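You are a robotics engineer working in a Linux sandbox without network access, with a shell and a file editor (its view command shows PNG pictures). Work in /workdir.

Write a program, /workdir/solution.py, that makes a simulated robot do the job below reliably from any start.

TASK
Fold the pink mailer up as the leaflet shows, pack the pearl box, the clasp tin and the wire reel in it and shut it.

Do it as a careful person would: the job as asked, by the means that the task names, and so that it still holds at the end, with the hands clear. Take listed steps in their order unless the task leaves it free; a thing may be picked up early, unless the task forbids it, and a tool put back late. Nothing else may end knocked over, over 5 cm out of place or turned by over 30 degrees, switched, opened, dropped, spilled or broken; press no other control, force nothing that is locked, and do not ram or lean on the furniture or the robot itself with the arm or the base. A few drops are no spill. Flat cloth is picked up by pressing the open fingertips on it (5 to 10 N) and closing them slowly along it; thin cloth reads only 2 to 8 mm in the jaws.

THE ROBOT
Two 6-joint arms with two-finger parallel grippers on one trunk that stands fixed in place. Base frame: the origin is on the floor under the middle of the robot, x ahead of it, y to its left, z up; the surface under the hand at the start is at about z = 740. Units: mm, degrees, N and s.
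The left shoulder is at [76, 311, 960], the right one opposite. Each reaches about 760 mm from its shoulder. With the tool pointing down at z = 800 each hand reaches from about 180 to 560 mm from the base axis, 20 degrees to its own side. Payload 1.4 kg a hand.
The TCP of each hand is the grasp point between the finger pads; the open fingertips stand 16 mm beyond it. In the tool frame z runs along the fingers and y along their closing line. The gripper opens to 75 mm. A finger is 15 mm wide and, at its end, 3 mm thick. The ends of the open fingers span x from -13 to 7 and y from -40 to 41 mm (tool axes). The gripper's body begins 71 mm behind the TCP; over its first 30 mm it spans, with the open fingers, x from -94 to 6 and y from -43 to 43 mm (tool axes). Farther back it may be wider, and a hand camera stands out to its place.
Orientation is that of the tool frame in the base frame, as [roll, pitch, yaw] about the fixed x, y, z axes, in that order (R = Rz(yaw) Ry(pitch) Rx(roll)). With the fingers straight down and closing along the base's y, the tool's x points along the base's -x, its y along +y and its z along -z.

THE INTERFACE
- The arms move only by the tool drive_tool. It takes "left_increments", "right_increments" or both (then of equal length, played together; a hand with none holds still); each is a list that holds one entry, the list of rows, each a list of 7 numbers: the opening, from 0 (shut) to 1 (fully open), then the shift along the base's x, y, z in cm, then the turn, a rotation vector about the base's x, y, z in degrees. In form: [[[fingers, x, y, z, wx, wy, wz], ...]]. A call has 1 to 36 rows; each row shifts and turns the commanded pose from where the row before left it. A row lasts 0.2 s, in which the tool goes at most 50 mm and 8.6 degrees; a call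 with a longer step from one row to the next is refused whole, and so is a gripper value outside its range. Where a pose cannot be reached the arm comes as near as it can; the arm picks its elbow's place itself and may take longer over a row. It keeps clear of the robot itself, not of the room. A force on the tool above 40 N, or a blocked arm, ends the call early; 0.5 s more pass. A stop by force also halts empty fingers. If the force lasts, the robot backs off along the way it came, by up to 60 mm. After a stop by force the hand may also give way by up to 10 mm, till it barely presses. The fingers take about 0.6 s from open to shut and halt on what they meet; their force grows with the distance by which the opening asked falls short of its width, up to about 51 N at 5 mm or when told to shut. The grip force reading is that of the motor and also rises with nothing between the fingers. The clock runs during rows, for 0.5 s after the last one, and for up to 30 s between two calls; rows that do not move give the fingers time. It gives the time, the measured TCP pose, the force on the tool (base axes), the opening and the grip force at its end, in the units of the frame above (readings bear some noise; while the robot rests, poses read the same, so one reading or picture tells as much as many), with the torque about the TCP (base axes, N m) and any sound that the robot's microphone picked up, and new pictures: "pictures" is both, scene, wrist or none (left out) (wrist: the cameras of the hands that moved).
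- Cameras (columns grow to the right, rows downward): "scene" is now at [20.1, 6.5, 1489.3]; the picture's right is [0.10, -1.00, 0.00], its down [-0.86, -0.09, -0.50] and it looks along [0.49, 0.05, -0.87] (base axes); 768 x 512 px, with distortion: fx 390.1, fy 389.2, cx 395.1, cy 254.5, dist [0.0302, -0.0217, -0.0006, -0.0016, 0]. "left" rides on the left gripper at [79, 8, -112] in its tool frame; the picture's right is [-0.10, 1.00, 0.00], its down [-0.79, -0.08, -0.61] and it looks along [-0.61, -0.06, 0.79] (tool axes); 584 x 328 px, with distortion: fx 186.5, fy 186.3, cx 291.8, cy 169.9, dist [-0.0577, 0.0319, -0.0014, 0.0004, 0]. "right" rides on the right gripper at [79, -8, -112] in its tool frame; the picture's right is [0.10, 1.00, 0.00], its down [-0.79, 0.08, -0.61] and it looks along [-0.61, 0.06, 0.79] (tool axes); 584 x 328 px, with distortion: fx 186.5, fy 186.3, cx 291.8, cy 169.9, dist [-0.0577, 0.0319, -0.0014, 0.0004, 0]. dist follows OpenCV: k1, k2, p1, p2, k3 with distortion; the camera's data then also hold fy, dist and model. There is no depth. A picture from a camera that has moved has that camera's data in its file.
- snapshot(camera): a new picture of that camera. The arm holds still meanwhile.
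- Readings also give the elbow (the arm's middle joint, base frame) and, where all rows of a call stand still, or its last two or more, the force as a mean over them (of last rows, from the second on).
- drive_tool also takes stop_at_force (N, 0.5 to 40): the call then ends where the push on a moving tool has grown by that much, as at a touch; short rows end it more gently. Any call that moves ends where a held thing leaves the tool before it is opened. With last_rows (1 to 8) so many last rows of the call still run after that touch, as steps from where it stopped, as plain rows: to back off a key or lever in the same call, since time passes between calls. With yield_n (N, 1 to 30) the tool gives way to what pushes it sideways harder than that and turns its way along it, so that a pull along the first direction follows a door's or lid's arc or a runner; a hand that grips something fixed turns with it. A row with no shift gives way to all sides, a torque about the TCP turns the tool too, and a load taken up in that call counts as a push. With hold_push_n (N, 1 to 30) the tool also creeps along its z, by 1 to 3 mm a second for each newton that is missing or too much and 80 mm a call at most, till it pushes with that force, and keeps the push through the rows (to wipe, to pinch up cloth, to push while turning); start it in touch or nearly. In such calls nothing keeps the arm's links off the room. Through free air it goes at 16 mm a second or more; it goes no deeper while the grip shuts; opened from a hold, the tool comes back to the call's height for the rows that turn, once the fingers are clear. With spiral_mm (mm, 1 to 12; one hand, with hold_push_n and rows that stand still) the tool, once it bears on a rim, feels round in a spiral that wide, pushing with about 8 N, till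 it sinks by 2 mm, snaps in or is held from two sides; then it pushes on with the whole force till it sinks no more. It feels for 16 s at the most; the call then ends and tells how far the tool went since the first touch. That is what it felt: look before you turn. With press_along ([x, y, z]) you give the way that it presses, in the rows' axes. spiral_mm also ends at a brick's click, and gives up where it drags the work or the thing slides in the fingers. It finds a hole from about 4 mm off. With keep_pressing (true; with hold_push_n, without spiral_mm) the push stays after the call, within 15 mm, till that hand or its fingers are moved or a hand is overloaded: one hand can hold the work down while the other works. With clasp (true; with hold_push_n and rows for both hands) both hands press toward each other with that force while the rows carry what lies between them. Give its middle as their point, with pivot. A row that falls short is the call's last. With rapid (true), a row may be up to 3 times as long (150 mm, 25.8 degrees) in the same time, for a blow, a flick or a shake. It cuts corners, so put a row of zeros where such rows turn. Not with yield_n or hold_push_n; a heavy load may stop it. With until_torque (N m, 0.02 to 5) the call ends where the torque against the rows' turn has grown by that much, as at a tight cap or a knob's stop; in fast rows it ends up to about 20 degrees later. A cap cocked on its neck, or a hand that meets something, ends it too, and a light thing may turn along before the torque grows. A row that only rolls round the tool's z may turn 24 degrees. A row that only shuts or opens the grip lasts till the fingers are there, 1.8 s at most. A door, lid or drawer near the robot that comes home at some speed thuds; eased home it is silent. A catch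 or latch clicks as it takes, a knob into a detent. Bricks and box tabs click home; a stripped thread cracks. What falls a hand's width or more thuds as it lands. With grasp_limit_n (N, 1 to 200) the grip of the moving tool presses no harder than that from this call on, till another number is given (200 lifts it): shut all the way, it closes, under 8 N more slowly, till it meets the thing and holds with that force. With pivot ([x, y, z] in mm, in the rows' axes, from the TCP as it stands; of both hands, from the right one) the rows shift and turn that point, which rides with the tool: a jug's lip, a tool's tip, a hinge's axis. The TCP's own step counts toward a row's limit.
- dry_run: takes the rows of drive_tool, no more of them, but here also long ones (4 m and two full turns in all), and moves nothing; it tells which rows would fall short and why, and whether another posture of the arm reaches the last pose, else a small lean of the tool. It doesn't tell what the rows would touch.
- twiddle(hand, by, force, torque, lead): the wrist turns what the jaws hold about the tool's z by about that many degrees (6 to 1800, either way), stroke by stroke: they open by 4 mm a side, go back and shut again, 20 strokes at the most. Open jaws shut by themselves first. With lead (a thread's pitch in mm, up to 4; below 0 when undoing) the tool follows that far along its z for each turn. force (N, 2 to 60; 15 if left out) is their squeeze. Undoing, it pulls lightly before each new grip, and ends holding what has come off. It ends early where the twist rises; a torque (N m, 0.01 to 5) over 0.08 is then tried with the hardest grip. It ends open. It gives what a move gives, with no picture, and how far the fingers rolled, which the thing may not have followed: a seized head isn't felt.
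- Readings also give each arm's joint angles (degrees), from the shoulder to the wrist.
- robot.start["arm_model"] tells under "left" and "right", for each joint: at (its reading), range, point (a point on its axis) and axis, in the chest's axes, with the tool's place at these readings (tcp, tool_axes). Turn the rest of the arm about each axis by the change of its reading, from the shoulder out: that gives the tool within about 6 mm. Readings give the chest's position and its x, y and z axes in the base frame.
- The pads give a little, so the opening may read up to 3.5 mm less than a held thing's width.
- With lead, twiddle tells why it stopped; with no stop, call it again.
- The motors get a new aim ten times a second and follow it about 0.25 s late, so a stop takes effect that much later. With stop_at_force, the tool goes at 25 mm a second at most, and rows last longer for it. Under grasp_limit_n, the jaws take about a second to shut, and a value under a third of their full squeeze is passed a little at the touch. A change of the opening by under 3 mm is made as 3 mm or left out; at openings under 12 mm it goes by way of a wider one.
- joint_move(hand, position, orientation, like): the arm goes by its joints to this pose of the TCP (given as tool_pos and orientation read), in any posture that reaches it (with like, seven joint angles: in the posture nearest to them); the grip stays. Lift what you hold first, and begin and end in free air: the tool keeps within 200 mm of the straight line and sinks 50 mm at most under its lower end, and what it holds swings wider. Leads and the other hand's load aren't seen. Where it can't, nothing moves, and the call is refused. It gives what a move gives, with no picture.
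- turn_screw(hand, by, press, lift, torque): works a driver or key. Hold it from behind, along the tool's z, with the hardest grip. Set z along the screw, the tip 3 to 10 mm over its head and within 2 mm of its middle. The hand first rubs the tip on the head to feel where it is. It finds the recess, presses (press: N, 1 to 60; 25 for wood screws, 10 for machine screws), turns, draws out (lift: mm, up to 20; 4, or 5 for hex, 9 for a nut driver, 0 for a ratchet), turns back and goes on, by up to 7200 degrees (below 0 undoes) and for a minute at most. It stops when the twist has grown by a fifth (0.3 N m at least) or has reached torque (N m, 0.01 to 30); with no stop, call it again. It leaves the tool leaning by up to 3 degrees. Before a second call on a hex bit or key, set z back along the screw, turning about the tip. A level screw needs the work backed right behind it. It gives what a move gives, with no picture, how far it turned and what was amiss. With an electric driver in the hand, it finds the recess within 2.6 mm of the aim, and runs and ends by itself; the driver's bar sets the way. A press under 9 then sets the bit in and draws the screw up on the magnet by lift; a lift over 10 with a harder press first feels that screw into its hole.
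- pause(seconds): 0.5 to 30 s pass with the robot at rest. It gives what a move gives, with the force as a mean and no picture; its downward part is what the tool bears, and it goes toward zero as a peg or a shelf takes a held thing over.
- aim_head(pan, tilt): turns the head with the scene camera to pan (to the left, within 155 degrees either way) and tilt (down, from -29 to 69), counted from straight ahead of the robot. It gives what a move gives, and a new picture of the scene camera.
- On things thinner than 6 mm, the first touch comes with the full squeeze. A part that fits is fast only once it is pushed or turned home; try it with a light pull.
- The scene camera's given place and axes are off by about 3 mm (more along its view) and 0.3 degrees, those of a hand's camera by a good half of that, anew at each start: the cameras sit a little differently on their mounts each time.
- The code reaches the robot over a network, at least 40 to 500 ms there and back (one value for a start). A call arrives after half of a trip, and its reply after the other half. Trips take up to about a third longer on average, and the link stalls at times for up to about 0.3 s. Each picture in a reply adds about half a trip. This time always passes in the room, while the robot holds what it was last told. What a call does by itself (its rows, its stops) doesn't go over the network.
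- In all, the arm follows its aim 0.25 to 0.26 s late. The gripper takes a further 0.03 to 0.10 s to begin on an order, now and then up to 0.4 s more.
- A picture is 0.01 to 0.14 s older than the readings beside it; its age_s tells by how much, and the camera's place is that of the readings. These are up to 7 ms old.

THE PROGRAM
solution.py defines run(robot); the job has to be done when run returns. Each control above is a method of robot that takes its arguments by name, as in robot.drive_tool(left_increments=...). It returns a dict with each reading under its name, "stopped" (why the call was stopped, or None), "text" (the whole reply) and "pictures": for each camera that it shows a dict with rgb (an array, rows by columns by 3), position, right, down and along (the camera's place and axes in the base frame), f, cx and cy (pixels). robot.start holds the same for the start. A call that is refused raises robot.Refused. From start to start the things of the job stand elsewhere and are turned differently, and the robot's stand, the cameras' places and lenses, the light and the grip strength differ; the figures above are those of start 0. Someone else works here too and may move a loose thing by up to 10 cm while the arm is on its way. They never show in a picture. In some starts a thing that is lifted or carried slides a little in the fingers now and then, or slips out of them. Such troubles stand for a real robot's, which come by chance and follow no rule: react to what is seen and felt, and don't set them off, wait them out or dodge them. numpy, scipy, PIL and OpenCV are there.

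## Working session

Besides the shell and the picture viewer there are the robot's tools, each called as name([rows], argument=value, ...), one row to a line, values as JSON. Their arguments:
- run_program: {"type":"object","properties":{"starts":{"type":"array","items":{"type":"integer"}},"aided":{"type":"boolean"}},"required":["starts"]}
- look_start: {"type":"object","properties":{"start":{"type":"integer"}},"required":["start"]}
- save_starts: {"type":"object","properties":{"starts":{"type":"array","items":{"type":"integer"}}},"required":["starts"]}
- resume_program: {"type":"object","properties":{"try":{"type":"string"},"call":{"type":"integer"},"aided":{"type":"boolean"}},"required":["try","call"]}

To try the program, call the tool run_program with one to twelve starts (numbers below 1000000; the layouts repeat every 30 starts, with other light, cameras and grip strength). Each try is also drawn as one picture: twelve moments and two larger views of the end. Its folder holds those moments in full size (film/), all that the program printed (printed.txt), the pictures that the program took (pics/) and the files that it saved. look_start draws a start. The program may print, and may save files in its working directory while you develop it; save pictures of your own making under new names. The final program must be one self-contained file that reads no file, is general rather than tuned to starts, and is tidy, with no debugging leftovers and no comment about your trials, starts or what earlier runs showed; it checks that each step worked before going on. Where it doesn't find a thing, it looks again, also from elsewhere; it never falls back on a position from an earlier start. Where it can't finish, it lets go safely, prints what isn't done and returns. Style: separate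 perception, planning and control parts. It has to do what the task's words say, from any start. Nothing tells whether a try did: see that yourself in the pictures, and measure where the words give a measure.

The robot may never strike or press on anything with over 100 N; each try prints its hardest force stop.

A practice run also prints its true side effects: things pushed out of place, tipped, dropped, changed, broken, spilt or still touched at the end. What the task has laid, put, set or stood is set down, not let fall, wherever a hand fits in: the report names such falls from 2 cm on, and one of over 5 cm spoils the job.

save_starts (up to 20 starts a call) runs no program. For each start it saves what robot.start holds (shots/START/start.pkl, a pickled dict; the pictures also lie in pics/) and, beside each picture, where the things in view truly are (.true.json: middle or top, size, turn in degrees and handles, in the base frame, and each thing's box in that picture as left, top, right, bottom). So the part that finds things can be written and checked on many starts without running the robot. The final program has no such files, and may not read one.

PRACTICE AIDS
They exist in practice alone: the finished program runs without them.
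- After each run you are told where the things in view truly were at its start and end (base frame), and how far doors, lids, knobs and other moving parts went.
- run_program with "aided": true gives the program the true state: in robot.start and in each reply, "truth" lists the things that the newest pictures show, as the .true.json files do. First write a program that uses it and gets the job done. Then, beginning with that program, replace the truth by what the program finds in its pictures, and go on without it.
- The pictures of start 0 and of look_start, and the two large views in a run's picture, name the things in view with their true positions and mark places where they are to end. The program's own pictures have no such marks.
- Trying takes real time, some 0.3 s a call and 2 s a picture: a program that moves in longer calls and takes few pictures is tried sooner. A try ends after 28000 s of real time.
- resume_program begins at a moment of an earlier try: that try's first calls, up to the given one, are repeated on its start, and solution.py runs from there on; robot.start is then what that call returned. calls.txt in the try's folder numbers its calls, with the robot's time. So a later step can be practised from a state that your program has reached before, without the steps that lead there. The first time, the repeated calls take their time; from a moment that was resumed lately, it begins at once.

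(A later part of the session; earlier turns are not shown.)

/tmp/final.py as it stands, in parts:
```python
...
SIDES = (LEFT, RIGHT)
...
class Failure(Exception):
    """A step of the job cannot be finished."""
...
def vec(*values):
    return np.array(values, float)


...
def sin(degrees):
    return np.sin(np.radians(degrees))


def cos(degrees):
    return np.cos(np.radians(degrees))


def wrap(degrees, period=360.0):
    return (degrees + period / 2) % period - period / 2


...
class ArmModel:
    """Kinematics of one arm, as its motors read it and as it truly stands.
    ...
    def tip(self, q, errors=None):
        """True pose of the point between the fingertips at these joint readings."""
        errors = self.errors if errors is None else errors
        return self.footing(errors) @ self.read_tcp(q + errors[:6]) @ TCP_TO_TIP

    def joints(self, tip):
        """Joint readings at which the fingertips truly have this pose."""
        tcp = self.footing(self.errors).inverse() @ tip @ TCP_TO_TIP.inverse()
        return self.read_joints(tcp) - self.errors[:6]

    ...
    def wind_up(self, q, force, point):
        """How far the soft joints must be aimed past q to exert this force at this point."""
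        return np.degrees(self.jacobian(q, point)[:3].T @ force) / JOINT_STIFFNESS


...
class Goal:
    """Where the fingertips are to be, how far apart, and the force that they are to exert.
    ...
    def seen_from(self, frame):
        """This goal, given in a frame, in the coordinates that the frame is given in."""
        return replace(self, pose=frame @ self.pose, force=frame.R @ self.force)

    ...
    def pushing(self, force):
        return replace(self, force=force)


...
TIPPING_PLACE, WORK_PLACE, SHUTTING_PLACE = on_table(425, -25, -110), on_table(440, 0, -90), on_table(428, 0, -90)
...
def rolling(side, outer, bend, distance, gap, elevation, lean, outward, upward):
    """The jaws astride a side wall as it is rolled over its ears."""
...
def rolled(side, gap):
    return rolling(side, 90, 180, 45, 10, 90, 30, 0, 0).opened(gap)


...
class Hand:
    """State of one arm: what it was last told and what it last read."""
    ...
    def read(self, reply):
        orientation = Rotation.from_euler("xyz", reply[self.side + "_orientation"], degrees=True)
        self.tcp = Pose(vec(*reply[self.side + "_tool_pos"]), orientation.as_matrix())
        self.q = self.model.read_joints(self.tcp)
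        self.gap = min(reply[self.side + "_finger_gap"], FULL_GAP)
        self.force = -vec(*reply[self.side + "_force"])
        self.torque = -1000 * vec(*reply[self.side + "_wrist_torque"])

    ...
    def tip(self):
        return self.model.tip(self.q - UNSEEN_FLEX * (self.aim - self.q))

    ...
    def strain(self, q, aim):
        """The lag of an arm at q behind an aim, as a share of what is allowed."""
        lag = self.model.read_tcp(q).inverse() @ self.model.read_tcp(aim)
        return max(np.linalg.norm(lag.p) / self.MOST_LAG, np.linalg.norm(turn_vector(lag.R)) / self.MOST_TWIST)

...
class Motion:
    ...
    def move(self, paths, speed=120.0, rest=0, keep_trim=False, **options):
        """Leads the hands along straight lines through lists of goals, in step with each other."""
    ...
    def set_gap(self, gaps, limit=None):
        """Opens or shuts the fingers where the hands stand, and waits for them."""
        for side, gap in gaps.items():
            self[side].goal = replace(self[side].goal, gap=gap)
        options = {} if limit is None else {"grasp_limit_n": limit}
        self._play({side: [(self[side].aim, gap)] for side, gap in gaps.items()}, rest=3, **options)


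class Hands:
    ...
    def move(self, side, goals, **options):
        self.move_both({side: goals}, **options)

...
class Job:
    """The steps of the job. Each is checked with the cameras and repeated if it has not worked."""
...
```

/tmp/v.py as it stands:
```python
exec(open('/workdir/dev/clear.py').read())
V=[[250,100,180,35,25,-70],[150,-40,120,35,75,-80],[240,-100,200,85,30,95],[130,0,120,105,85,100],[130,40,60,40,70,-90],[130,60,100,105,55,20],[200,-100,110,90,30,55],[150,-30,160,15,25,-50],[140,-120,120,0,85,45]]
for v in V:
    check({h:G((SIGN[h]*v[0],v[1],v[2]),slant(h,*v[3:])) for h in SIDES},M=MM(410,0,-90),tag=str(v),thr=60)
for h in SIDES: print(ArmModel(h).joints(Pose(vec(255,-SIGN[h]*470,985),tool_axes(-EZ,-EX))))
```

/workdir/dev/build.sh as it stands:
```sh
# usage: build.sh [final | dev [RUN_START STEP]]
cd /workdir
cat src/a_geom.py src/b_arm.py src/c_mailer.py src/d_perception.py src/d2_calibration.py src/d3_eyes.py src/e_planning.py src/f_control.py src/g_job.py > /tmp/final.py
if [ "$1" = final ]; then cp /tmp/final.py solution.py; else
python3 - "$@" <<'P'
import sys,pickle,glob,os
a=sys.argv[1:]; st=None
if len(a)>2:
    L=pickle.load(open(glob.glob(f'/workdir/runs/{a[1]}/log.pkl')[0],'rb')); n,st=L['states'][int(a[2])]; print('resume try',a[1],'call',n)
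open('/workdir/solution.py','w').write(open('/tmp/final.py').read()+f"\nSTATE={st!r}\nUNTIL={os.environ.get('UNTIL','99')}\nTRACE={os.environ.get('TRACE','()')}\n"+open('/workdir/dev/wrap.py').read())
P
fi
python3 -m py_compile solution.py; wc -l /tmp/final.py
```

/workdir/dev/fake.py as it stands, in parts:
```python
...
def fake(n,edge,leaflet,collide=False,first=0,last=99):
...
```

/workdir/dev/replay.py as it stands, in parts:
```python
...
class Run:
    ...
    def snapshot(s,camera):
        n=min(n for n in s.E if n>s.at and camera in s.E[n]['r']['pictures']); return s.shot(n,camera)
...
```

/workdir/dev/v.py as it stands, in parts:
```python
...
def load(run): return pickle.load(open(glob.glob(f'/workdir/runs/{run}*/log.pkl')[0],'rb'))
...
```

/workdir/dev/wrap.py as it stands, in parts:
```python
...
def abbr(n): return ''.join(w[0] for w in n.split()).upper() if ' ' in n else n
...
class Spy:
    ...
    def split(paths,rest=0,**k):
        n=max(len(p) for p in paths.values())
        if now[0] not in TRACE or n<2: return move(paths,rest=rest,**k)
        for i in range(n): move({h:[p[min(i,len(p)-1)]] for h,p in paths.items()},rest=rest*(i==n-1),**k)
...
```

```bash
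cd /workdir && cat > /tmp/a.py <<'E'
exec(open('/workdir/dev/v.py').read().split("if __name__")[0])
for run,a,b in (('105_start3',385,475),('105_start8',400,645),('106',525,592)):
    print(run); prev=None
    for e in load(run)['log']:
        if a<=e['n']<=b and 'scene' in e['r']['pictures']:
            o=' '.join(f"{abbr(k)}{e['ang'][k]:.1f}"+'?'*(k not in e['fresh']) for k in ('back wall','front wall','left back ear','left front ear','left outer wall','left wall top','left inner wall','right outer wall','right wall top','right inner wall'))
            if o!=prev: print(e['n'],o)
            prev=o
E
python3 /tmp/a.py; ls runs | head -100 | tr '\n' ' '; ls; ls dev
```

```text
105_start3
411 BW87.7 FW87.7 LBE89.5? LFE89.5 LOW89.6 LWT79.9 LIW99.4 ROW0.0 RWT0.3 RIW18.7
416 BW87.8 FW87.8 LBE89.5? LFE89.5? LOW89.6 LWT79.9 LIW99.4 ROW0.0? RWT0.3? RIW18.7?
441 BW87.7 FW87.7 LBE89.5? LFE89.5? LOW89.6 LWT79.9 LIW99.4 ROW49.9 RWT52.8 RIW31.5
445 BW88.0 FW87.9 LBE89.5? LFE89.5 LOW89.6 LWT79.9 LIW99.4 ROW49.9? RWT52.8 RIW31.5
470 BW89.4 FW90.6 LBE89.5? LFE89.5 LOW89.6 LWT79.9 LIW99.4 ROW89.6 RWT80.4 RIW98.9
105_start8
429 BW91.1 FW83.1 LBE89.5 LFE89.5 LOW89.7 LWT76.6 LIW102.6 ROW0.2 RWT0.0 RIW19.3
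433 BW91.1 FW83.2 LBE89.5? LFE89.5? LOW89.7? LWT76.6 LIW102.6? ROW0.2 RWT0.0 RIW19.3
472 BW91.1 FW89.4 LBE89.5? LFE89.5 LOW89.7 LWT77.6 LIW101.6 ROW0.2 RWT0.0 RIW19.3
476 BW91.0 FW89.6 LBE89.5? LFE89.5? LOW89.7? LWT77.6 LIW101.6? ROW0.2 RWT0.0 RIW19.3
507 BW91.1 FW86.6 LBE89.5? LFE89.5? LOW89.7 LWT78.4 LIW100.8 ROW0.2 RWT0.0 RIW19.3
511 BW91.0 FW86.4 LBE89.5? LFE89.5? LOW89.7? LWT78.4 LIW100.8? ROW0.2 RWT0.0 RIW19.3
543 BW91.1 FW86.6 LBE89.5? LFE89.5? LOW89.7 LWT78.8 LIW100.4 ROW0.2 RWT-0.0 RIW19.3
547 BW90.9 FW86.3 LBE89.5? LFE89.5? LOW89.7 LWT78.8 LIW100.4 ROW0.2? RWT-0.0? RIW19.3
569 BW91.1 FW86.0 LBE89.5? LFE89.5? LOW89.7 LWT78.5 LIW100.7 ROW50.2 RWT50.6 RIW38.9
573 BW90.9 FW86.2 LBE89.5? LFE89.5 LOW89.7 LWT78.5 LIW100.7 ROW50.2? RWT50.6 RIW38.9
604 BW90.6 FW90.6 LBE89.5? LFE89.5 LOW89.7 LWT78.2 LIW101.0 ROW51.3 RWT50.6 RIW66.1
608 BW90.6 FW90.8 LBE89.5? LFE89.5? LOW89.7 LWT78.2 LIW101.0 ROW51.3? RWT50.6 RIW66.1
639 BW90.6 FW91.1 LBE89.5? LFE89.5? LOW89.7 LWT77.9 LIW101.3 ROW89.6 RWT80.4 RIW98.8
106
526 BW92.4 FW87.3 LBE91.1 LFE87.8 LOW67.4 LWT7.3 LIW31.6 ROW0.0 RWT0.3 RIW18.5?
529 BW91.5 FW87.3 LBE91.1 LFE90.0 LOW90.4 LWT6.4 LIW28.7 ROW0.0 RWT0.3 RIW18.5?
532 BW91.5 FW87.3 LBE91.1 LFE90.0 LOW90.4 LWT44.1 LIW41.2 ROW0.0 RWT0.3 RIW18.5?
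535 BW91.4 FW87.3 LBE91.1 LFE89.7 LOW90.2 LWT66.7 LIW46.4 ROW0.0 RWT0.3? RIW18.5?
538 BW91.3 FW87.3 LBE91.1 LFE89.4 LOW88.7 LWT67.4 LIW65.7 ROW0.0 RWT0.3? RIW18.5?
541 BW91.3 FW87.3 LBE91.1 LFE89.5 LOW89.7 LWT70.3 LIW78.0 ROW0.0 RWT0.2 RIW18.5?
544 BW91.0 FW87.3 LBE90.9 LFE89.7 LOW90.1 LWT77.3 LIW90.3 ROW0.0 RWT0.2 RIW18.5?
547 BW91.0 FW87.3 LBE89.5 LFE89.4 LOW89.1 LWT77.2 LIW91.4 ROW0.0 RWT0.2 RIW18.5?
550 BW91.0 FW85.9 LBE89.6 LFE89.6 LOW90.1 LWT68.5 LIW111.5 ROW0.3 RWT0.2 RIW18.5?
553 BW91.0 FW85.9 LBE89.6 LFE89.6 LOW90.0 LWT68.5 LIW111.5 ROW0.3 RWT0.2 RIW18.5?
556 BW91.0 FW85.9 LBE89.6 LFE89.6 LOW90.0 LWT69.4 LIW110.7 ROW0.3 RWT0.2 RIW18.5?
559 BW91.0 FW85.9 LBE89.6 LFE89.6 LOW90.0 LWT69.6 LIW110.4 ROW0.3 RWT0.2 RIW18.5?
562 BW91.0 FW85.9 LBE89.6 LFE89.6 LOW90.0 LWT69.5 LIW110.5 ROW0.3 RWT0.2 RIW18.5?
565 BW91.0 FW85.9 LBE89.6 LFE89.6 LOW90.0 LWT69.4 LIW110.6 ROW0.3 RWT0.2 RIW18.5?
568 BW91.0 FW85.9 LBE89.6 LFE89.6 LOW90.0 LWT69.6 LIW110.4 ROW0.3 RWT0.2 RIW18.5?
574 BW91.0 FW85.9 LBE89.6 LFE89.6 LOW90.0 LWT69.6 LIW110.5 ROW0.3 RWT0.2 RIW18.5?
577 BW91.0 FW85.9 LBE89.6 LFE89.6 LOW90.0 LWT69.6 LIW110.4 ROW0.3 RWT0.2 RIW18.5?
580 BW91.0 FW85.9 LBE89.6 LFE89.6 LOW90.0 LWT71.2 LIW108.9 ROW0.3 RWT0.2 RIW18.5?
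583 BW90.9 FW85.9 LBE89.6 LFE89.6 LOW89.9 LWT71.3 LIW108.8 ROW0.3 RWT0.2 RIW18.5?
586 BW90.9 FW85.9 LBE89.5 LFE89.4 LOW89.2 LWT64.0 LIW103.4 ROW0.3 RWT0.2 RIW18.5?
589 BW90.9 FW85.9 LBE89.1 LFE87.9 LOW52.4 LWT42.8 LIW65.8 ROW0.2 RWT0.2 RIW18.5?
592 BW90.9 FW85.9 LBE89.1? LFE87.9 LOW51.4 LWT42.7 LIW65.5 ROW0.2 RWT0.2 RIW18.5?
003_start8 004_start8 005_start8 006_start8 007_start8 008_start6 009_start8 010_start6 011_start8 012_start15 012_start27 012_start8 013_start8 014_start8 015_start8 016_start8 017_start8 018_start8 019_start8 020_start8 021_start8 022_start8 023_start8 024_start8 025_start15 025_start27 025_start8 026_start8 027_start8 028_start8 029_start8 030_start8 031_start8 032_start8 033_start8 034_start8 035_start8 036_start8 037_start8 038_start8 039_start8 040_start8 041_start8 042_start8 043_start8 044_start8 045_start8 046_start8 047_start8 048_start8 049_start8 050_start8 051_start8 052_start8 053_start8 054_start8 055_start8 056_start8 057_start8 058_start8 059_start8 060_start8 061_start8 062_start8 063_start8 064_start8 065_start8 066_start8 067_start8 068_start8 069_start8 070_start8 071_start8 072_start8 073_start8 074_start8 075_start8 076_start8 077_start8 078_start8 079_start8 080_start8 081_start8 082_start0 082_start1 082_start12 082_start19 082_start2 082_start3 083_start15 083_start27 083_start8 084_start0 084_start8 085_start8 086_start0 086_start15 086_start8 087_start0 087_start15 __pycache__
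dev
dev_081
geo0.py
ortho0.py
pics
runs
shots
solution.py
src
src_v0
start0
build.sh
c1.py
c2.py
c3.py
c4.py
c5.py
c6.py
c7.py
cal.pkl
calib.txt
cam.py
clear.py
e1.py
e10.py
e11.py
e12.py
e13.py
e14.py
e15.py
e16.py
e17.py
e18.py
e19.py
e2.py
e20.py
e21.py
e22.py
e23.py
e24.py
e25.py
e26.py
e27.py
e28.py
e29.py
e3.py
e30.py
e31.py
e32.py
e33.py
e34.py
e35.py
e36.py
e37.py
e38.py
e39.py
e4.py
e5.py
e6.py
e7.py
e8.py
e9.py
ed.py
fake.py
fakeall.py
flat.py
h.py
kin.py
lags.py
last.sh
lay.py
lib0.py
lib1.py
mk.sh
model.py
mont.py
off.py
p0.py
pinches.py
pr.sh
replay.py
snaps.py
steps.py
t.py
t1.py
t2.py
t3.py
t4.py
t5.py
tables.json
v.py
wrap.py
```

```bash
cd /workdir && grep -l click runs/*/printed.txt | tr '\n' ' '; echo; for f in $(grep -l click runs/0[3-7]*/printed.txt | head -12); do echo $f; grep -B5 -A3 -m1 click $f | cut -c1-230; done
```

```text
runs/055_start8/printed.txt runs/058_start8/printed.txt runs/099_start8/printed.txt runs/105_start3/printed.txt runs/105_start8/printed.txt 
runs/055_start8/printed.txt
281 out: l [-93.7 -42.4  81. ] e[1.1 0.6 0.9] r[ 0.2 -0.2  0. ] F[-1.1 -1.3 -0.1] g30.6 
      438 -5 -86 0 BW85 FW87 LBE90 LFE90 LIW103 LOW90 LWT77 RBE90 RFE90 RIW18? RLW21?
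   ! 287 heard: click, click
288 press 5: l [-93.8  -5.3  67.4] e[ 0.2 -0.3  1.4] r[-0.2 -0.2  0.1] F[ 1.3  1.5 -6.3] g0.0 
      438 -5 -86 0 BW87 FW88 LBE90 LFE90 LIW99 LOW90 LWT80 RBE90 RFE90 RIW18? RLW21?
290 press 10: l [-93.9  -4.8  67.6] e[0.1 0.2 1.6] r[-0.1 -0.3 -0. ] F[ -1.   -0.5 -11.1] g0.0 
runs/058_start8/printed.txt
   ! 335 heard: click, click
337 off: r [ 95.   -4.2 110.5] e[1.  0.8 0.5] r[ 0.3 -0.  -0.1] F[-0.8  3.3  0.5] g0.0 
      439 -4 -86 0 BW89 FW89 LBE90? LFE90? LIW98 LOW90 LWT81 RBE90? RFE90 RIW99 RLW-3 ROW90 RWT80
CKPT tray 341
```

```bash
cd /workdir && cut -c1-200 runs/055_start8/printed.txt | tail -32; echo; cut -c1-200 runs/058_start8/printed.txt | tail -30; echo; cut -c1-200 runs/099_start8/printed.txt | tail; grep -n "" runs/05[6-7]_start8/printed.txt | tail -30 | cut -c1-200
```

```text
281 out: l [-93.7 -42.4  81. ] e[1.1 0.6 0.9] r[ 0.2 -0.2  0. ] F[-1.1 -1.3 -0.1] g30.6 
      438 -5 -86 0 BW85 FW87 LBE90 LFE90 LIW103 LOW90 LWT77 RBE90 RFE90 RIW18? RLW21?
   ! 287 heard: click, click
288 press 5: l [-93.8  -5.3  67.4] e[ 0.2 -0.3  1.4] r[-0.2 -0.2  0.1] F[ 1.3  1.5 -6.3] g0.0 
      438 -5 -86 0 BW87 FW88 LBE90 LFE90 LIW99 LOW90 LWT80 RBE90 RFE90 RIW18? RLW21?
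290 press 10: l [-93.9  -4.8  67.6] e[0.1 0.2 1.6] r[-0.1 -0.3 -0. ] F[ -1.   -0.5 -11.1] g0.0 
      438 -5 -86 0 BW87 FW88 LBE90 LFE90 LIW99 LOW90 LWT80 RBE90 RFE90 RIW18? RLW21?
292 press 15: l [-92.7  -4.6  67.9] e[1.3 0.4 1.9] r[-0.1 -0.7 -0.1] F[  0.4  -0.4 -14.4] g0.0 
      438 -5 -86 0 BW88 FW88 LBE90 LFE90 LIW99 LOW90 LWT81 RBE90 RFE90 RIW18? RLW21?
294 press 20: l [-91.7  -4.7  68. ] e[2.3 0.3 2. ] r[-0.3 -0.8 -0.1] F[  0.9   0.3 -19.1] g0.0 
      438 -5 -86 0 BW88 FW88 LBE90 LFE90 LIW98 LOW90 LWT81 RBE90 RFE90 RIW18? RLW21?
296 off: l [-92.9  -2.8 111.4] e[1.1 2.2 1.4] r[-0.1 -0.5 -0.1] F[0.6 1.9 1. ] g0.0 
      438 -5 -86 0 BW88 FW88 LBE90 LFE90 LIW98 LOW90 LWT81 RBE90 RFE90 RIW18? RLW21?
300 end: 
      438 -5 -86 0 BW88 FW88 LBE90 LFE90 LIW98 LOW90 LWT81 RBE90? RFE90 RIW18 RLW21

   ! 335 heard: click, click
337 off: r [ 95.   -4.2 110.5] e[1.  0.8 0.5] r[ 0.3 -0.  -0.1] F[-0.8  3.3  0.5] g0.0 
      439 -4 -86 0 BW89 FW89 LBE90? LFE90? LIW98 LOW90 LWT81 RBE90? RFE90 RIW99 RLW-3 ROW90 RWT80
CKPT tray 341
348 grip: l [-116.5   62.   137.8] e[ 0.5  0.7 -0.6] r[ 0.1  0.  -0. ] F[0.1 0.5 0.3] g2.0 r [116.7  62.7 140.3] e[-0.3  1.4  1.9] r[ 0.4  0.1 -0.1] F[-0.2 -1.   0.2] g2.0 
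      439 -5 -85 0 BW89? FW89 LBE90? LFE90? LIW98 LOW90 LWT81 RBE90? RFE90 RIW99 ROW90 RWT80
353 in: l [-83.9  30.6 139. ] e[ 2.1 -0.7 -0.5] r[ 0.2 -0.1 -0.1] F[-1.5 -1.6 -0.7] g2.0 r [ 84.8  33.2 140.8] e[-1.2  1.8  1.3] r[ 0.2 -0.1 -0.3] F[-0.1  0.  -2.7] g2.0 
      440 -5 -84 0 BW89? FW89 LBE90? LFE90? LIW98 LLW90 LOW90 LWT81 lid-2 RBE90? RFE90 RIW99 RLW94 ROW90 RWT80
355 lid 20: l [-86.1   7.  125.3] e[ 0.9 -0.3 -0.3] r[-0.1  0.5 -0.5] F[-1.2 -0.2 -4. ] g2.0 r [ 85.7   9.7 126.9] e[-1.3  2.4  1.3] r[0.  0.2 0.5] F[ 1.5 -0.2 -0.4] g2.0 
      443 -5 -84 0 BW89? FW89 LBE90? LFE90? LIW98 LLW87 LOW90 LWT81 lid16 RBE90? RFE90 RIW99 RLW92 ROW90 RWT80
357 lid 47: l [-87.4 -14.4  95.1] e[-0.4  0.4 -0.5] r[-0.2  0.6  0. ] F[-0.4 -0.3 -5. ] g2.0 r [ 85.7 -13.3  95.7] e[-1.3  1.5  0.2] r[0.3 0.  0.9] F[-0.1 -0.2 -2. ] g2.0 
      445 -3 -85 0 BW89? FW89 LBE90? LFE90? LIW98 LLW88 LOW90 LWT81 lid44 RBE90? RFE90 RIW99 RLW90 ROW90 RWT80
360 open: l [-88.5 -13.2  97.3] e[-0.5  1.6  1.7] r[ 0.3 -0.2  0.3] F[-1.3 -0.3  3.7] g14.1 r [ 89.2 -11.2  97.7] e[1.2 3.6 2.1] r[ 0.7 -0.2 -0.2] F[-0.3 -1.2  0.6] g14.1 
      445 -3 -85 0 BW89? FW90 LBE90? LFE90? LIW98 LLW83 LOW90 LWT81 lid24 RBE90? RFE90 RIW99 RLW83 ROW90 RWT80
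362 out: l [-91.9 -57.6 104.2] e[-1.   1.3 -0. ] r[ 0.1 -0.2  0. ] F[ 0.3 -0.8  1.7] g14.1 r [ 92.1 -57.7 103.2] e[ 1.2  1.2 -1.1] r[ 0.4 -0.4 -0.6] F[ 0.3 -0.8 -0.5] g14.1 
      444 -4 -85 0 BW89? FW90 LBE90? LFE90? LIW98 LLW83 LOW90 LWT81 lid24 RBE90? RFE90 RIW99 RLW83 ROW90 RWT80
CKPT wings 362

 ! 511 roll_side heard: click, click
DONE calls 551 t 1009 cpu 5
runs/056_start8/printed.txt:1:306 hold: l [-59.  -10.3   5.1] e[-1.  -1.3  2.1] r[-0.3 -0.1 -0. ] F[ -0.5   1.5 -15.8] g0.0 
runs/056_start8/printed.txt:2:      438 -4 -86 0 BW88 FW88 LBE90 LFE90 LIW98 LOW90 LWT81 RBE90 RFE90 RIW18? RLW21?
runs/056_start8/printed.txt:3:312 flat: r [126.7  71.9 125.6] e[ 0.2  1.3 -0.3] r[-0.1 -0.2  0. ] F[0.3 0.3 0. ] g0.0 
runs/056_start8/printed.txt:4:      438 -4 -86 0 BW88 FW88 LBE90 LFE90 LIW98 LOW90 LWT81 lid-5 RBE90 RFE90? RIW18? RLW-15
runs/056_start8/printed.txt:5:319 166: r [82.4 -5.5 21.2] e[-6.9  2.5  2.1] r[0.5 1.1 0.5] F[ 0.1 -0.2 -1.7] g32.1 
runs/056_start8/printed.txt:6:      438 -4 -86 0 BW88 FW88 LBE90 LFE90 LIW98 LOW90 LWT81 RBE90 RFE90 RIW57 RLW-3? ROW90 RWT99
runs/056_start8/printed.txt:7:322 pinch: r [94.3 -4.3 22.6] e[-0.5  3.7  3.1] r[ 0.7  0.2 -0.1] F[ 2.1 -2.7 -0.2] g8.4 
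runs/056_start8/printed.txt:8:      439 -4 -86 0 BW88 FW88 LBE90 LFE90 LIW98 LOW90 LWT81 RBE90 RFE90 RIW110 RLW-3? ROW90 RWT70
runs/056_start8/printed.txt:9:328 off: r [ 94.4  -4.9 113.2] e[0.4 0.1 3.2] r[0.4 0.2 0.4] F[-1.3  1.3  0.5] g0.0 
runs/056_start8/printed.txt:10:      439 -4 -86 0 BW88 FW88 LBE90 LFE90 LIW98 LOW90 LWT81 RBE90? RFE90? RIW109 RLW-3 ROW90 RWT69
runs/056_start8/printed.txt:11:332 end: 
runs/056_start8/printed.txt:12:      439 -4 -86 0 BW88 FW88 LBE90 LFE90 LIW98 LOW90 LWT81 RBE90? RFE90 RIW109 RLW-3 ROW90 RWT70
runs/056_start8/printed.txt:13:CKPT sides 332
runs/057_start8/printed.txt:1:323 lim 8 f 0: r [93.9 -4.6 22.4] e[-0.9  3.4  2.9] r[0.7 0.2 0. ] F[ 0.7  0.5 -1.2] g9.0 
runs/057_start8/printed.txt:2:      439 -4 -86 0 BW88 FW88 LBE90? LFE90? LIW98 LOW90 LWT81 RBE90 RFE90 RIW110 RLW-3 ROW90 RWT70
runs/057_start8/printed.txt:3:325 lim 8 f 8: r [92.3 -4.5 21.8] e[-2.5  3.5  2.3] r[1.  0.5 0.2] F[ 0.7 -2.3 -8.1] g9.2 
runs/057_start8/printed.txt:4:      439 -4 -86 0 BW88 FW88 LBE90? LFE90? LIW98 LOW90 LWT81 RBE90 RFE90 RIW106 RLW-3 ROW90 RWT74
runs/057_start8/printed.txt:5:327 lim 8 f 15: r [92.2 -5.3 20.6] e[-2.6  2.7  1.1] r[0.8 0.6 0.4] F[  1.   -2.  -11.1] g9.2 
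runs/057_start8/printed.txt:6:      439 -4 -86 0 BW88 FW88 LBE90? LFE90? LIW98 LOW90 LWT81 RBE90 RFE90 RIW103 RLW-3 ROW90 RWT78
runs/057_start8/printed.txt:7:330 open: r [93.1 -4.8 22. ] e[-1.7  3.2  2.5] r[1.  0.  0.3] F[ 1.  -0.1 -0.7] g30.1 
runs/057_start8/printed.txt:8:      439 -4 -86 0 BW88 FW88 LBE90? LFE90? LIW98 LOW90 LWT81 RBE90 RFE90 RIW101 RLW-3 ROW90 RWT78
```

```bash
cd /workdir && for r in 050 051 052 053 054; do echo == $r; python3 - <<E
import re
L=open('/workdir/runs/${r}_start8/printed.txt').read().split('\n')
o=''
for l in L:
    if l.startswith('      '):
        m=' '.join(x for x in l.split() if x[:3] in('LOW','LWT','LIW')); print(o,m); o=''
    else: o=re.sub(r'\s+',' ',re.sub(r' r\[.*?\]','',l))[:95]
E
done | tail -75
```

```text
== 050
227 go:  LIW16
230 hold: l [-55.8 -8.3 4.9] e[2.2 0.7 1.9] F[ 1.1 1.6 -16.5] g0.0  LIW16
238 under: r [213.8 -10.1 4.6] e[-0.2 -2.1 -3.4] F[-1.8 -1.8 1.9] g0.0  LIW16
240 (8, 22): r [205.2 -7. 28.6] e[ 2.5 1. -1.9] F[-2.1 -2.3 1.4] g0.0  LIW16?
242 (30, 35): r [178.9 -6.8 68.3] e[ 2.8 1.2 -5.1] F[ 1.1 3.6 -0.9] g0.0  LIW16?
244 (52, 52): r [131.6 -5.8 93.5] e[ 0.7 2.2 -1.6] F[-1.1 -0.9 0.3] g0.0  LIW16?
246 (56, 55): r [126.8 -5.6 83.9] e[-0.8 2.2 0.8] F[-1.3 0.3 -1.1] g25.1  LIW16?
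248 (60, 57): r [123. -4.1 70.2] e[-1.4 2.4 -0.2] F[-1.4 -2.5 0.9] g49.9  LIW16?
250 (72, 62): r [103.1 -4. 70.5] e[-2.6 1.1 2.8] F[-1.1 -1.8 1.3] g50.2  LIW16?
252 (88, 70): r [85.6 -1.6 67.3] e[1.5 1.1 1.6] F[-2.5 -0.3 -1.1] g49.9  LIW16?
254 (90, 100): r [70.1 -0.7 58.1] e[-7.5 2.7 3.2] F[-2.5 -0.4 -0.7] g49.9  LIW16?
256 (90, 130): r [70.7 1.7 54. ] e[-9.5 8.5 13.3] F[-4.1 5. -8.3] g40.3  LIW16?
258 (90, 150): r [72. 2. 53.4] e[-13.2 9.8 19.7] F[ -7.2 5.4 -10.3] g36.3  LIW16?
260 (90, 168): r [73.5 2.5 53. ] e[-17.4 10.5 22.7] F[ -2.7 3.9 -10.4] g35.2  LIW16?
262 (90, 180): r [77.1 3.9 53.4] e[-17.7 11.9 23.9] F[ 1.8 1.7 -10.8] g33.9  LIW16?
264 pinch: r [82.6 4.4 53.2] e[-12.2 12.4 23.7] F[-0.2 1.9 -9.6] g28.6  LIW16?
266 open: r [85.2 4.5 52.8] e[0. 0. 0.] F[ 0.4 0.3 -1.5] g30.1  LIW16?
272 end:  LIW16
== 051
153 go:  LIW16
157 hold: l [-57.9 -8.6 5.2] e[0.1 0.4 2.2] F[ 0.9 3.8 -18.6] g0.0  LIW16
== 052
227 go:  LIW16
230 hold: l [-55.7 -8.7 5.1] e[2.3 0.3 2.1] F[ -0.2 -0.3 -15.6] g0.0  LIW16
236 nudge: r [111.5 52.9 127.4] e[-0.5 0.1 0.8] F[-0.4 -0.7 0.3] g0.0  LIW16?
244 nudge: r [ 71.4 -61.4 44.2] e[ 1.4 -3. -2.5] F[-1.5 2.7 0. ] g0.0  LIW16?
255 (50, 44): r [141. -7. 101.3] e[1.4 1. 0.2] F[-1.3 -4. 2.6] g0.0  LIW16?
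258 (60, 54): r [129.3 -3. 78.4] e[5.9 3.2 2. ] F[-4.8 -1.1 -1.3] g59.8  LIW16?
260 (70, 75): r [104.9 -0.3 69.8] e[7.7 2.8 0.6] F[-3.3 0.9 1.8] g59.8  LIW16?
262 (78, 100): r [85.1 2. 64. ] e[-0.4 4.3 4.6] F[-2. 0.6 -0.3] g53.9  LIW16?
264 (85, 125): r [75.3 0.3 55.3] e[-6.3 6.5 10.5] F[-2.7 2.7 -2.4] g44.0  LIW16?
266 (89, 150): r [79.2 2.1 49.7] e[-6.1 10. 17. ] F[-3.5 3.6 -8.5] g33.0  LIW16?
268 (90, 168): r [81.9 2.4 49.4] e[-9. 10.4 19.1] F[-4.2 4.9 -6.9] g28.6  LIW16?
270 (90, 180): r [85.4 3.7 50.2] e[-9.4 11.7 20.7] F[ 0.1 2.1 -7.1] g27.9  LIW16?
272 pinch: r [85.7 3.6 49.9] e[-9.1 11.6 20.4] F[-1. 2.7 -7.5] g27.5  LIW16?
279 end:  LIW16
283 hold: r [ 55.8 -10.5 3.9] e[-2.2 -1.5 0.9] F[ -0.5 3.2 -16.8] g0.0  LIW16?
302 pinch: l [-85. 2.9 48.5] e[ 9.8 10.9 19. ] F[ 0.7 1.7 -9.6] g28.4  LIW109 LOW90 LWT27
308 end:  LIW62 LOW51 LWT26
== 053
227 go:  LIW16
230 hold: r [ 56.6 -10.1 4.4] e[-1.4 -1.1 1.4] F[ 1.6 0.3 -14.2] g0.0  LIW16?
238 nudge: l [-112.3 54.2 128.5] e[-0.3 1.5 1.9] F[1. 0.4 0.1] g0.0  LIW16?
246 nudge: l [-70.5 -59.5 44.1] e[-0.5 -1.2 -2.7] F[ 0.2 1.6 -1.9] g0.0  LIW16?
257 (50, 44): l [-139.4 -7. 99.9] e[ 0.2 1. -1.3] F[ 2.6 -2.4 1.3] g0.0  LIW30 LOW54 LWT9
260 (60, 54): l [-123. -5.6 74.5] e[ 0.5 0.6 -2. ] F[ 2. 1.3 -2.1] g60.1  LIW29 LOW70 LWT8
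262 (70, 75): l [-95.7 -6.1 69.6] e[ 1.6 -2.9 0.4] F[ 1.1 -1.3 0.5] g60.1  LIW30 LOW90 LWT10
264 (78, 100): l [-81.3 -2.6 60.3] e[ 4.2 -0.3 1. ] F[ 1.8 1.1 -1.2] g53.9  LIW37 LOW90 LWT51
266 (85, 125): l [-75.6 -1.8 48.4] e[6. 4.5 3.6] F[ 2.4 1.1 -2.5] g45.3  LIW37 LOW90 LWT78
268 (89, 150): l [-81.3 -0.8 39.8] e[4. 7.1 7.1] F[ 4.5 2. -4.1] g32.1  LIW48 LOW90 LWT94
270 (90, 168): l [-87.4 -0.6 38.3] e[3.5 7.4 8. ] F[ 3.8 2. -2.7] g19.8  LIW67 LOW90 LWT94
272 (90, 180): l [-90.6 0.8 38.7] e[4.2 8.8 9.2] F[-0.5 -0.1 -2.3] g17.4  LIW73 LOW90 LWT90
274 pinch: l [-90.6 0.8 38.7] e[4.2 8.8 9.2] F[-0. -0.5 -2.9] g17.4  LIW74 LOW90 LWT90
280 end:  LIW39 LOW50 LWT51
== 054
227 go:  LIW16
230 hold: r [57. -9.7 4.4] e[-1. -0.7 1.4] F[ 0.3 1.4 -17.5] g0.0  LIW16?
237 nudge: l [-113.4 53.7 126.3] e[-1.4 0.9 -0.2] F[ 0.9 -1. 0.6] g0.0  LIW16?
245 nudge: l [-71. -59.6 44.5] e[-1. -1.2 -2.2] F[ 0.6 2.8 -0.9] g0.0  LIW16?
260 (78, 100): l [-82.1 -2.3 60.5] e[ 2.2 -0.2 1.6] F[ 1.5 0.2 -1.2] g56.1  LIW36 LOW90 LWT51
262 (85, 125): l [-73.2 -2.2 45.5] e[5.4 3.8 4.6] F[ 2.1 0.9 -2.6] g50.2  LIW36 LOW90 LWT80
264 (89, 150): l [-79.1 -2.2 29.4] e[4.5 5.7 5.4] F[ 0.2 -1.9 -3.6] g36.5  LIW49 LOW90 LWT95
267 166: l [-84.3 -2. 26.9] e[5. 6. 7.8] F[-2. -2.9 -1.8] g27.1  LIW65 LOW90 LWT95
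270 centred: l [-89.6 -1. 26.2] e[5.2 7. 6.7] F[-2.1 -0.4 0.1] g22.4  LIW67 LOW89 LWT95
272 pinch 15: l [-89.1 -1.5 26. ] e[5.7 6.5 6.5] F[-0.6 -0.7 -0.4] g21.8  LIW69 LOW89 LWT93
274 pinch 25: l [-89. -1.8 26.3] e[5.8 6.2 6.8] F[ 1. 0.3 -0.7] g19.4  LIW79 LOW90 LWT86
276 pinch 35: l [-89.2 -1.8 26.4] e[5.6 6.2 6.9] F[ 1.1 -0.1 -1.8] g18.0  LIW86 LOW90 LWT80
278 pinch 60: l [-93.8 -2. 26.6] e[1. 6. 7.1] F[-0.8 -1.4 -0.6] g8.6  LIW109 LOW90 LWT71
281 open: l [-94.2 -3.3 25.7] e[0.6 4.7 6.2] F[ 0.5 -0.8 0.9] g30.6  LIW103 LOW90 LWT76
```

```bash
cd /workdir && cat runs/099_start8/verbose.txt; cat runs/099_start8/printed.txt; python3 - <<'E'
import pickle
L=pickle.load(open('/workdir/runs/099_start8/log.pkl','rb'))
print(type(L), L.keys() if isinstance(L,dict) else len(L))
print([ (e['n'],e['where']) for e in L['log']][::6])
E
```

```text
-- 7 rolling and locking the left side wall 406 875.0
551 lock_side [440.  -4.] -90 d[-1.  1.] 1 t0 LOW 89/90 LWT 83/81 LIW 94/98 BW 87/88 FW 87/88 lid 0/-1 LLW 4/1
-- 8 rolling and locking the right side wall 551 1008.7
 ! 511 roll_side heard: click, click
DONE calls 551 t 1009 cpu 5
<class 'dict'> dict_keys(['log', 'states', 'looks', 'table', 'backdrop'])
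[(407, 'hold_down'), (413, 'hold_down'), (419, 'right_wall'), (425, 'right_wall'), (431, 'right_wall'), (437, 'right_wall'), (443, 'right_wall'), (449, 'right_wall'), (455, 'right_wall'), (461, 'roll_side'), (467, 'roll_side'), (473, 'roll_side'), (479, 'roll_side'), (485, 'roll_side'), (491, 'roll_side'), (497, 'roll_side'), (503, 'roll_side'), (509, 'roll_side'), (515, 'roll_side'), (521, 'roll_side'), (527, 'roll_side'), (533, 'roll_side'), (539, 'finish'), (545, 'finish'), (551, 'lock_side')]
```

```bash
cd /workdir && cat > /tmp/a.py <<'E'
exec(open('/workdir/dev/fake.py').read().split("if __name__")[0])
np.set_printoptions(precision=1,suppress=True,linewidth=200)
for side in SIDES:
  m=ArmModel(side); H=Hand.__new__(Hand); H.model=m
  for lean in (30,22,15):
    g=rolling(side,90,180,45,10,90,lean,0,0).seen_from(WORK_PLACE); q=m.joints(g.pose)
    print(side,lean,'q',q)
    for a in (0,10,20,30,40):
        f=WORK_PLACE.R@vec(0,sin(a),-cos(a))*10
        w=1.06*m.wind_up(q,f,g.pose.p); print('   dir',a,'windup/10N',w,'max',round(10/H.strain(q,q+w),1))
E
python3 /tmp/a.py; sed -n 1,200p dev/fake.py | grep -n "def " 
```

```text
left 30 q [ 32.5  33.7 113.5   6.9 105.6  28.9]
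   dir 0 windup/10N [ 0.   3.1  2.   4.5 -1.5 -0. ] max 16.5
   dir 10 windup/10N [-0.3  2.8  1.5  2.2 -0.5 -0. ] max 22.4
   dir 20 windup/10N [-0.5  2.4  0.9 -0.1  0.4  0. ] max 34.9
   dir 30 windup/10N [-0.8  2.   0.3 -2.4  1.4  0. ] max 58.1
   dir 40 windup/10N [-1.   1.5 -0.2 -4.7  2.3  0. ] max 38.2
left 22 q [ 30.5  37.4 104.2  19.2 101.   28.7]
   dir 0 windup/10N [ 0.   3.1  1.9  2.7 -0.7  0. ] max 19.6
   dir 10 windup/10N [-0.3  2.8  1.4  0.4  0.2  0. ] max 27.7
   dir 20 windup/10N [-0.5  2.4  0.8 -2.   1.2 -0. ] max 42.9
   dir 30 windup/10N [-0.8  2.   0.3 -4.3  2.1 -0. ] max 47.8
   dir 40 windup/10N [-1.   1.5 -0.3 -6.5  2.9 -0. ] max 26.9
left 15 q [29.  41.7 95.2 29.8 97.2 28.1]
   dir 0 windup/10N [ 0.   3.1  1.7  1.1 -0.  -0. ] max 23.3
   dir 10 windup/10N [-0.3  2.8  1.3 -1.3  0.9 -0. ] max 32.9
   dir 20 windup/10N [-0.5  2.4  0.7 -3.7  1.8 -0. ] max 42.7
   dir 30 windup/10N [-0.8  2.   0.2 -5.9  2.6  0. ] max 35.6
   dir 40 windup/10N [-1.   1.5 -0.4 -8.   3.4  0. ] max 21.6
right 30 q [ 32.5  33.7 113.5   6.9 105.6  28.9]
   dir 0 windup/10N [ 0.   3.1  2.   4.5 -1.5  0. ] max 16.5
   dir 10 windup/10N [-0.3  2.8  1.5  2.2 -0.5 -0. ] max 22.4
   dir 20 windup/10N [-0.5  2.4  0.9 -0.1  0.4 -0. ] max 34.9
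   dir 30 windup/10N [-0.8  2.   0.3 -2.4  1.4 -0. ] max 58.1
   dir 40 windup/10N [-1.   1.5 -0.2 -4.7  2.3 -0. ] max 38.2
right 22 q [ 30.5  37.4 104.2  19.2 101.   28.7]
   dir 0 windup/10N [ 0.   3.1  1.9  2.7 -0.7  0. ] max 19.6
   dir 10 windup/10N [-0.3  2.8  1.4  0.4  0.2  0. ] max 27.7
   dir 20 windup/10N [-0.5  2.4  0.8 -2.   1.2 -0. ] max 42.9
   dir 30 windup/10N [-0.8  2.   0.3 -4.3  2.1 -0. ] max 47.8
   dir 40 windup/10N [-1.   1.5 -0.3 -6.5  2.9 -0. ] max 26.9
right 15 q [29.  41.7 95.2 29.8 97.2 28.1]
   dir 0 windup/10N [ 0.   3.1  1.7  1.1 -0.  -0. ] max 23.3
   dir 10 windup/10N [-0.3  2.8  1.3 -1.3  0.9 -0. ] max 32.9
   dir 20 windup/10N [-0.5  2.4  0.7 -3.7  1.8 -0. ] max 42.7
   dir 30 windup/10N [-0.8  2.   0.2 -5.9  2.6  0. ] max 35.6
   dir 40 windup/10N [-1.   1.5 -0.4 -8.   3.4  0. ] max 21.6
4:src=open('/workdir/dev/clear.py').read(); exec(src[src.index('def MM'):src.index('import itertools')])
9:def where():
16:    def __init__(s,n): s.start=pickle.load(open(f'/workdir/shots/{n}/start.pkl','rb')); s.t=0
17:    def pause(s,seconds): s.t+=seconds
18:    def aim_head(s,**k): pass
19:def fake(n,edge,leaflet,collide=False,first=0,last=99):
22:    def look(expected=None,cameras=()): e.mailer=e.mailer.folded(expected or {})
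25:    def play(aims,rest=0,**o):
37:    def swing(g,**o): mode[0]='swing'; sw(g,**o); mode[0]='move'
41:        def aim(goal,H=job.motion[h],h=h):
48:    def fdrag(tr):
53:    def fsd(s,i,spot): sd(s,i,spot); parks.append((i.name[:5],*map(int,spot[:2])))
```

```bash
cd /workdir && python3 - <<'E'
s=open('dev/build.sh').read()
s=s.replace("+open('/workdir/dev/wrap.py').read())","+open('/workdir/dev/wrap.py').read()+(open(os.environ['EXP']).read() if 'EXP' in os.environ else ''))")
open('dev/build.sh','w').write(s)
E
cat > dev/x0.py <<'E'

def peek(job,label,side,keys):
    r=job.motion.reply; spy=job.robot; spy.snapshot(camera='scene'); job.motion.reply=r
    H=job.motion[side]; t=job.hands.tip(side).p
    print(spy.n,label,t,'F',job.hands.frame.R.T@H.force,f"g{H.gap:.1f} gf{r[side+'_gripper_force']:.0f}",*[f"{abbr(k)}{v:.1f}"+'?'*(k not in spy.fresh) for k,v in spy.ang.items() if abbr(k) in keys])
E
cat dev/x0.py > dev/x1.py; cat >> dev/x1.py <<'E'
def snap_tabs(self,side):
    K=['LWT','LIW','LOW','RWT','RIW','BW'][:]
    K=[k for k in K if k[0] in (side[0].upper(),'B')]
    peek(self,'before',side,K)
    self.motion.set_gap({side: 0}, limit=200); peek(self,'hard',side,K)
    self.motion.set_gap({side: 0}, limit=14); peek(self,'14',side,K)
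    for push in (15,22,28,34):
        self.hands.move(side, [rolled(side, 0).pushing(push*vec(0,sin(20),-cos(20)))], speed=40, keep_trim=True, rest=2); peek(self,f'push {push}',side,K)
        if self.motion.clicks>=2: break
    self.hands.move(side, [Goal(self.hands.tip(side),0)], speed=80, keep_trim=True); peek(self,'ease',side,K)
    self.motion.set_gap({side: 13}); peek(self,'13',side,K)
    self.motion.set_gap({side: 30}); peek(self,'30',side,K)
    raise Failure('end')
Job.snap_tabs=snap_tabs
E
EXP=dev/x1.py UNTIL=7 sh dev/build.sh dev 105_start0 7
```

```text
resume try 105_start0 call 409
2185 /tmp/final.py
```

resume_program(try="105_start0", call=409, aided=true)

```text
start 0: the program ran to its end; ended at 933 s after 52 calls; force stops 0; side effects: mailer is still touched; mailer left inner is still touched; picture: runs/107_start0/film.png
truly, at the start (base frame, mm): pink mailer middle [439.0, -56.0, 741.0], turned -143.0 degrees; pearl box middle [451.0, 373.0, 748.0], turned -125.0 degrees; pink mailer inside top [441.0, -59.0, 743.0], turned -143.0 degrees; clasp tin middle [552.0, 259.0, 748.0], turned -92.0 degrees; wire reel middle [483.0, -372.0, 748.0], turned -82.0 degrees; pink mailer right outer wall middle [335.0, -135.0, 741.0], turned to -0.0 degrees (shut 90.0, open 0.0); pink mailer right front ear middle [291.0, -60.0, 741.0], turned to -0.0 degrees (shut 90.0, open 0.0); pink mailer right wall top middle [308.0, -156.0, 741.0], turned to -0.0 degrees (shut 90.0, open 0.0); pink mailer right inner wall middle [281.0, -177.0, 741.0], turned to -0.0 degrees (shut 90.0, open 0.0); pink mailer right back ear middle [396.0, -198.0, 741.0], turned to 0.0 degrees (shut 90.0, open 0.0); pink mailer front wall middle [385.0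, 13.0, 741.0], turned to 0.0 degrees (shut 90.0, open 0.0); pink mailer back wall middle [492.0, -126.0, 741.0], turned to -0.0 degrees (shut 90.0, open 0.0); pink mailer right lid wing middle [457.0, -262.0, 741.0], turned to 0.0 degrees (shut 90.0, open 0.0); pink mailer lid middle [545.0, -195.0, 741.0], turned to -0.0 degrees (shut 90.0, open 0.0); pink mailer left front ear middle [481.0, 86.0, 741.0], turned to -0.0 degrees (shut 90.0, open 0.0); pink mailer left outer wall middle [542.0, 23.0, 741.0], turned to -0.0 degrees (shut 90.0, open 0.0)
truly, at the end (base frame, mm): pink mailer middle [443.0, -3.0, 741.0], turned -91.0 degrees; pearl box middle [444.0, 435.0, 748.0], turned -160.0 degrees; pink mailer inside top [447.0, -3.0, 743.0], turned -91.0 degrees; wire reel middle [476.0, -440.0, 748.0], turned -91.0 degrees; pink mailer left outer wall middle [444.0, 96.0, 773.0], turned to 89.0 degrees (shut 90.0, open 0.0); pink mailer left inner wall middle [444.0, 82.0, 778.0], turned to 102.8 degrees (shut 90.0, open 0.0); pink mailer left front ear middle [410.0, 93.0, 773.0], turned to 89.4 degrees (shut 90.0, open 0.0); pink mailer left wall top middle [444.0, 94.0, 806.0], turned to 61.6 degrees (shut 90.0, open 0.0); pink mailer left back ear middle [475.0, 92.0, 771.0], turned to 89.5 degrees (shut 90.0, open 0.0); pink mailer right front ear middle [408.0, -98.0, 773.0], turned to 88.7 degrees (shut 90.0, open 0.0); pink mailer right back ear middle [473.0, -98.0, 771.0], turned to 90.6 degrees (shut 90.0, open 0.0); pink mailer right outer wall middle [441.0, -133.0, 742.0], turned to 0.2 degrees (shut 90.0, open 0.0); pink mailer front wall middle [384.0, -2.0, 773.0], turned to 86.3 degrees (shut 90.0, open 0.0); pink mailer back wall middle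 [499.0, -3.0, 773.0], turned to 91.1 degrees (shut 90.0, open 0.0); pink mailer right wall top middle [441.0, -167.0, 742.0], turned to 0.2 degrees (shut 90.0, open 0.0); pink mailer left lid wing middle [506.0, 107.0, 859.0], turned to 0.8 degrees (shut 90.0, open 0.0)
truly, parts that move: pink mailer right outer wall turns from 90 (shut) to 0 (open) degrees: -0 at the start, -0 to 0.3 on the way, 0.2 at the end; pink mailer right front ear turns from 90 (shut) to 0 (open) degrees: -0 at the start, -0 to 88.7 on the way, 88.7 at the end; pink mailer right wall top turns from 90 (shut) to 0 (open) degrees: -0 at the start, -0 to 0.3 on the way, 0.2 at the end; pink mailer right inner wall turns from 90 (shut) to 0 (open) degrees: -0 at the start, -0 to 18.6 on the way, 18.6 at the end; pink mailer right back ear turns from 90 (shut) to 0 (open) degrees: 0 at the start, 0 to 90.6 on the way, 90.6 at the end; pink mailer front wall turns from 90 (shut) to 0 (open) degrees: 0 at the start, 0 to 92.4 on the way, 86.3 at the end; pink mailer back wall turns from 90 (shut) to 0 (open) degrees: -0 at the start, -0 to 92.4 on the way, 91.1 at the end; pink mailer right lid wing turns from 90 (shut) to 0 (open) degrees: 0 at the start, -2.5 to 0 on the way, -2.5 at the end
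443 before [-87.  -1.  25.] F [-2. -1. -1.] g25.8 gf1 BW91.3 LOW88.5 LIW86.6 LWT74.2
445 hard [-94.  -1.  25.] F [-0.  1. -1.] g8.6 gf36 BW91.1 LOW90.2 LIW111.4 LWT68.6
447 14 [-94.  -1.  25.] F [ 1. -0. -0.] g8.6 gf35 BW91.1 LOW90.2 LIW111.4 LWT68.6
449 push 15 [-94.  -1.  24.] F [  1.   4. -12.] g8.6 gf36 BW91.1 LOW90.1 LIW111.4 LWT68.6
451 push 22 [-94.  -0.  23.] F [  1.   9. -20.] g8.6 gf36 BW91.1 LOW90.2 LIW111.3 LWT68.7
453 push 28 [-94.  -0.  23.] F [ -1.   7. -24.] g8.6 gf36 BW91.1 LOW90.2 LIW111.3 LWT68.7
455 push 34 [-94.  -1.  20.] F [ -0.   9. -28.] g8.6 gf36 BW91.1 LOW90.1 LIW111.1 LWT69.0
457 ease [-93.  -1.  25.] F [-2. -2. -0.] g8.6 gf36 BW91.1 LOW90.2 LIW111.1 LWT68.9
459 13 [-93.   0.  25.] F [-1.  0.  0.] g12.6 gf1 BW91.1 LOW89.8 LIW109.7 LWT66.5
461 30 [-93.   1.  25.] F [-0.  1. -0.] g29.6 gf1 BW91.1 LOW89.0 LIW102.8 LWT61.6
FAILED step 7 461 Failure('end')
calls 461 t 932 cpu 0
```

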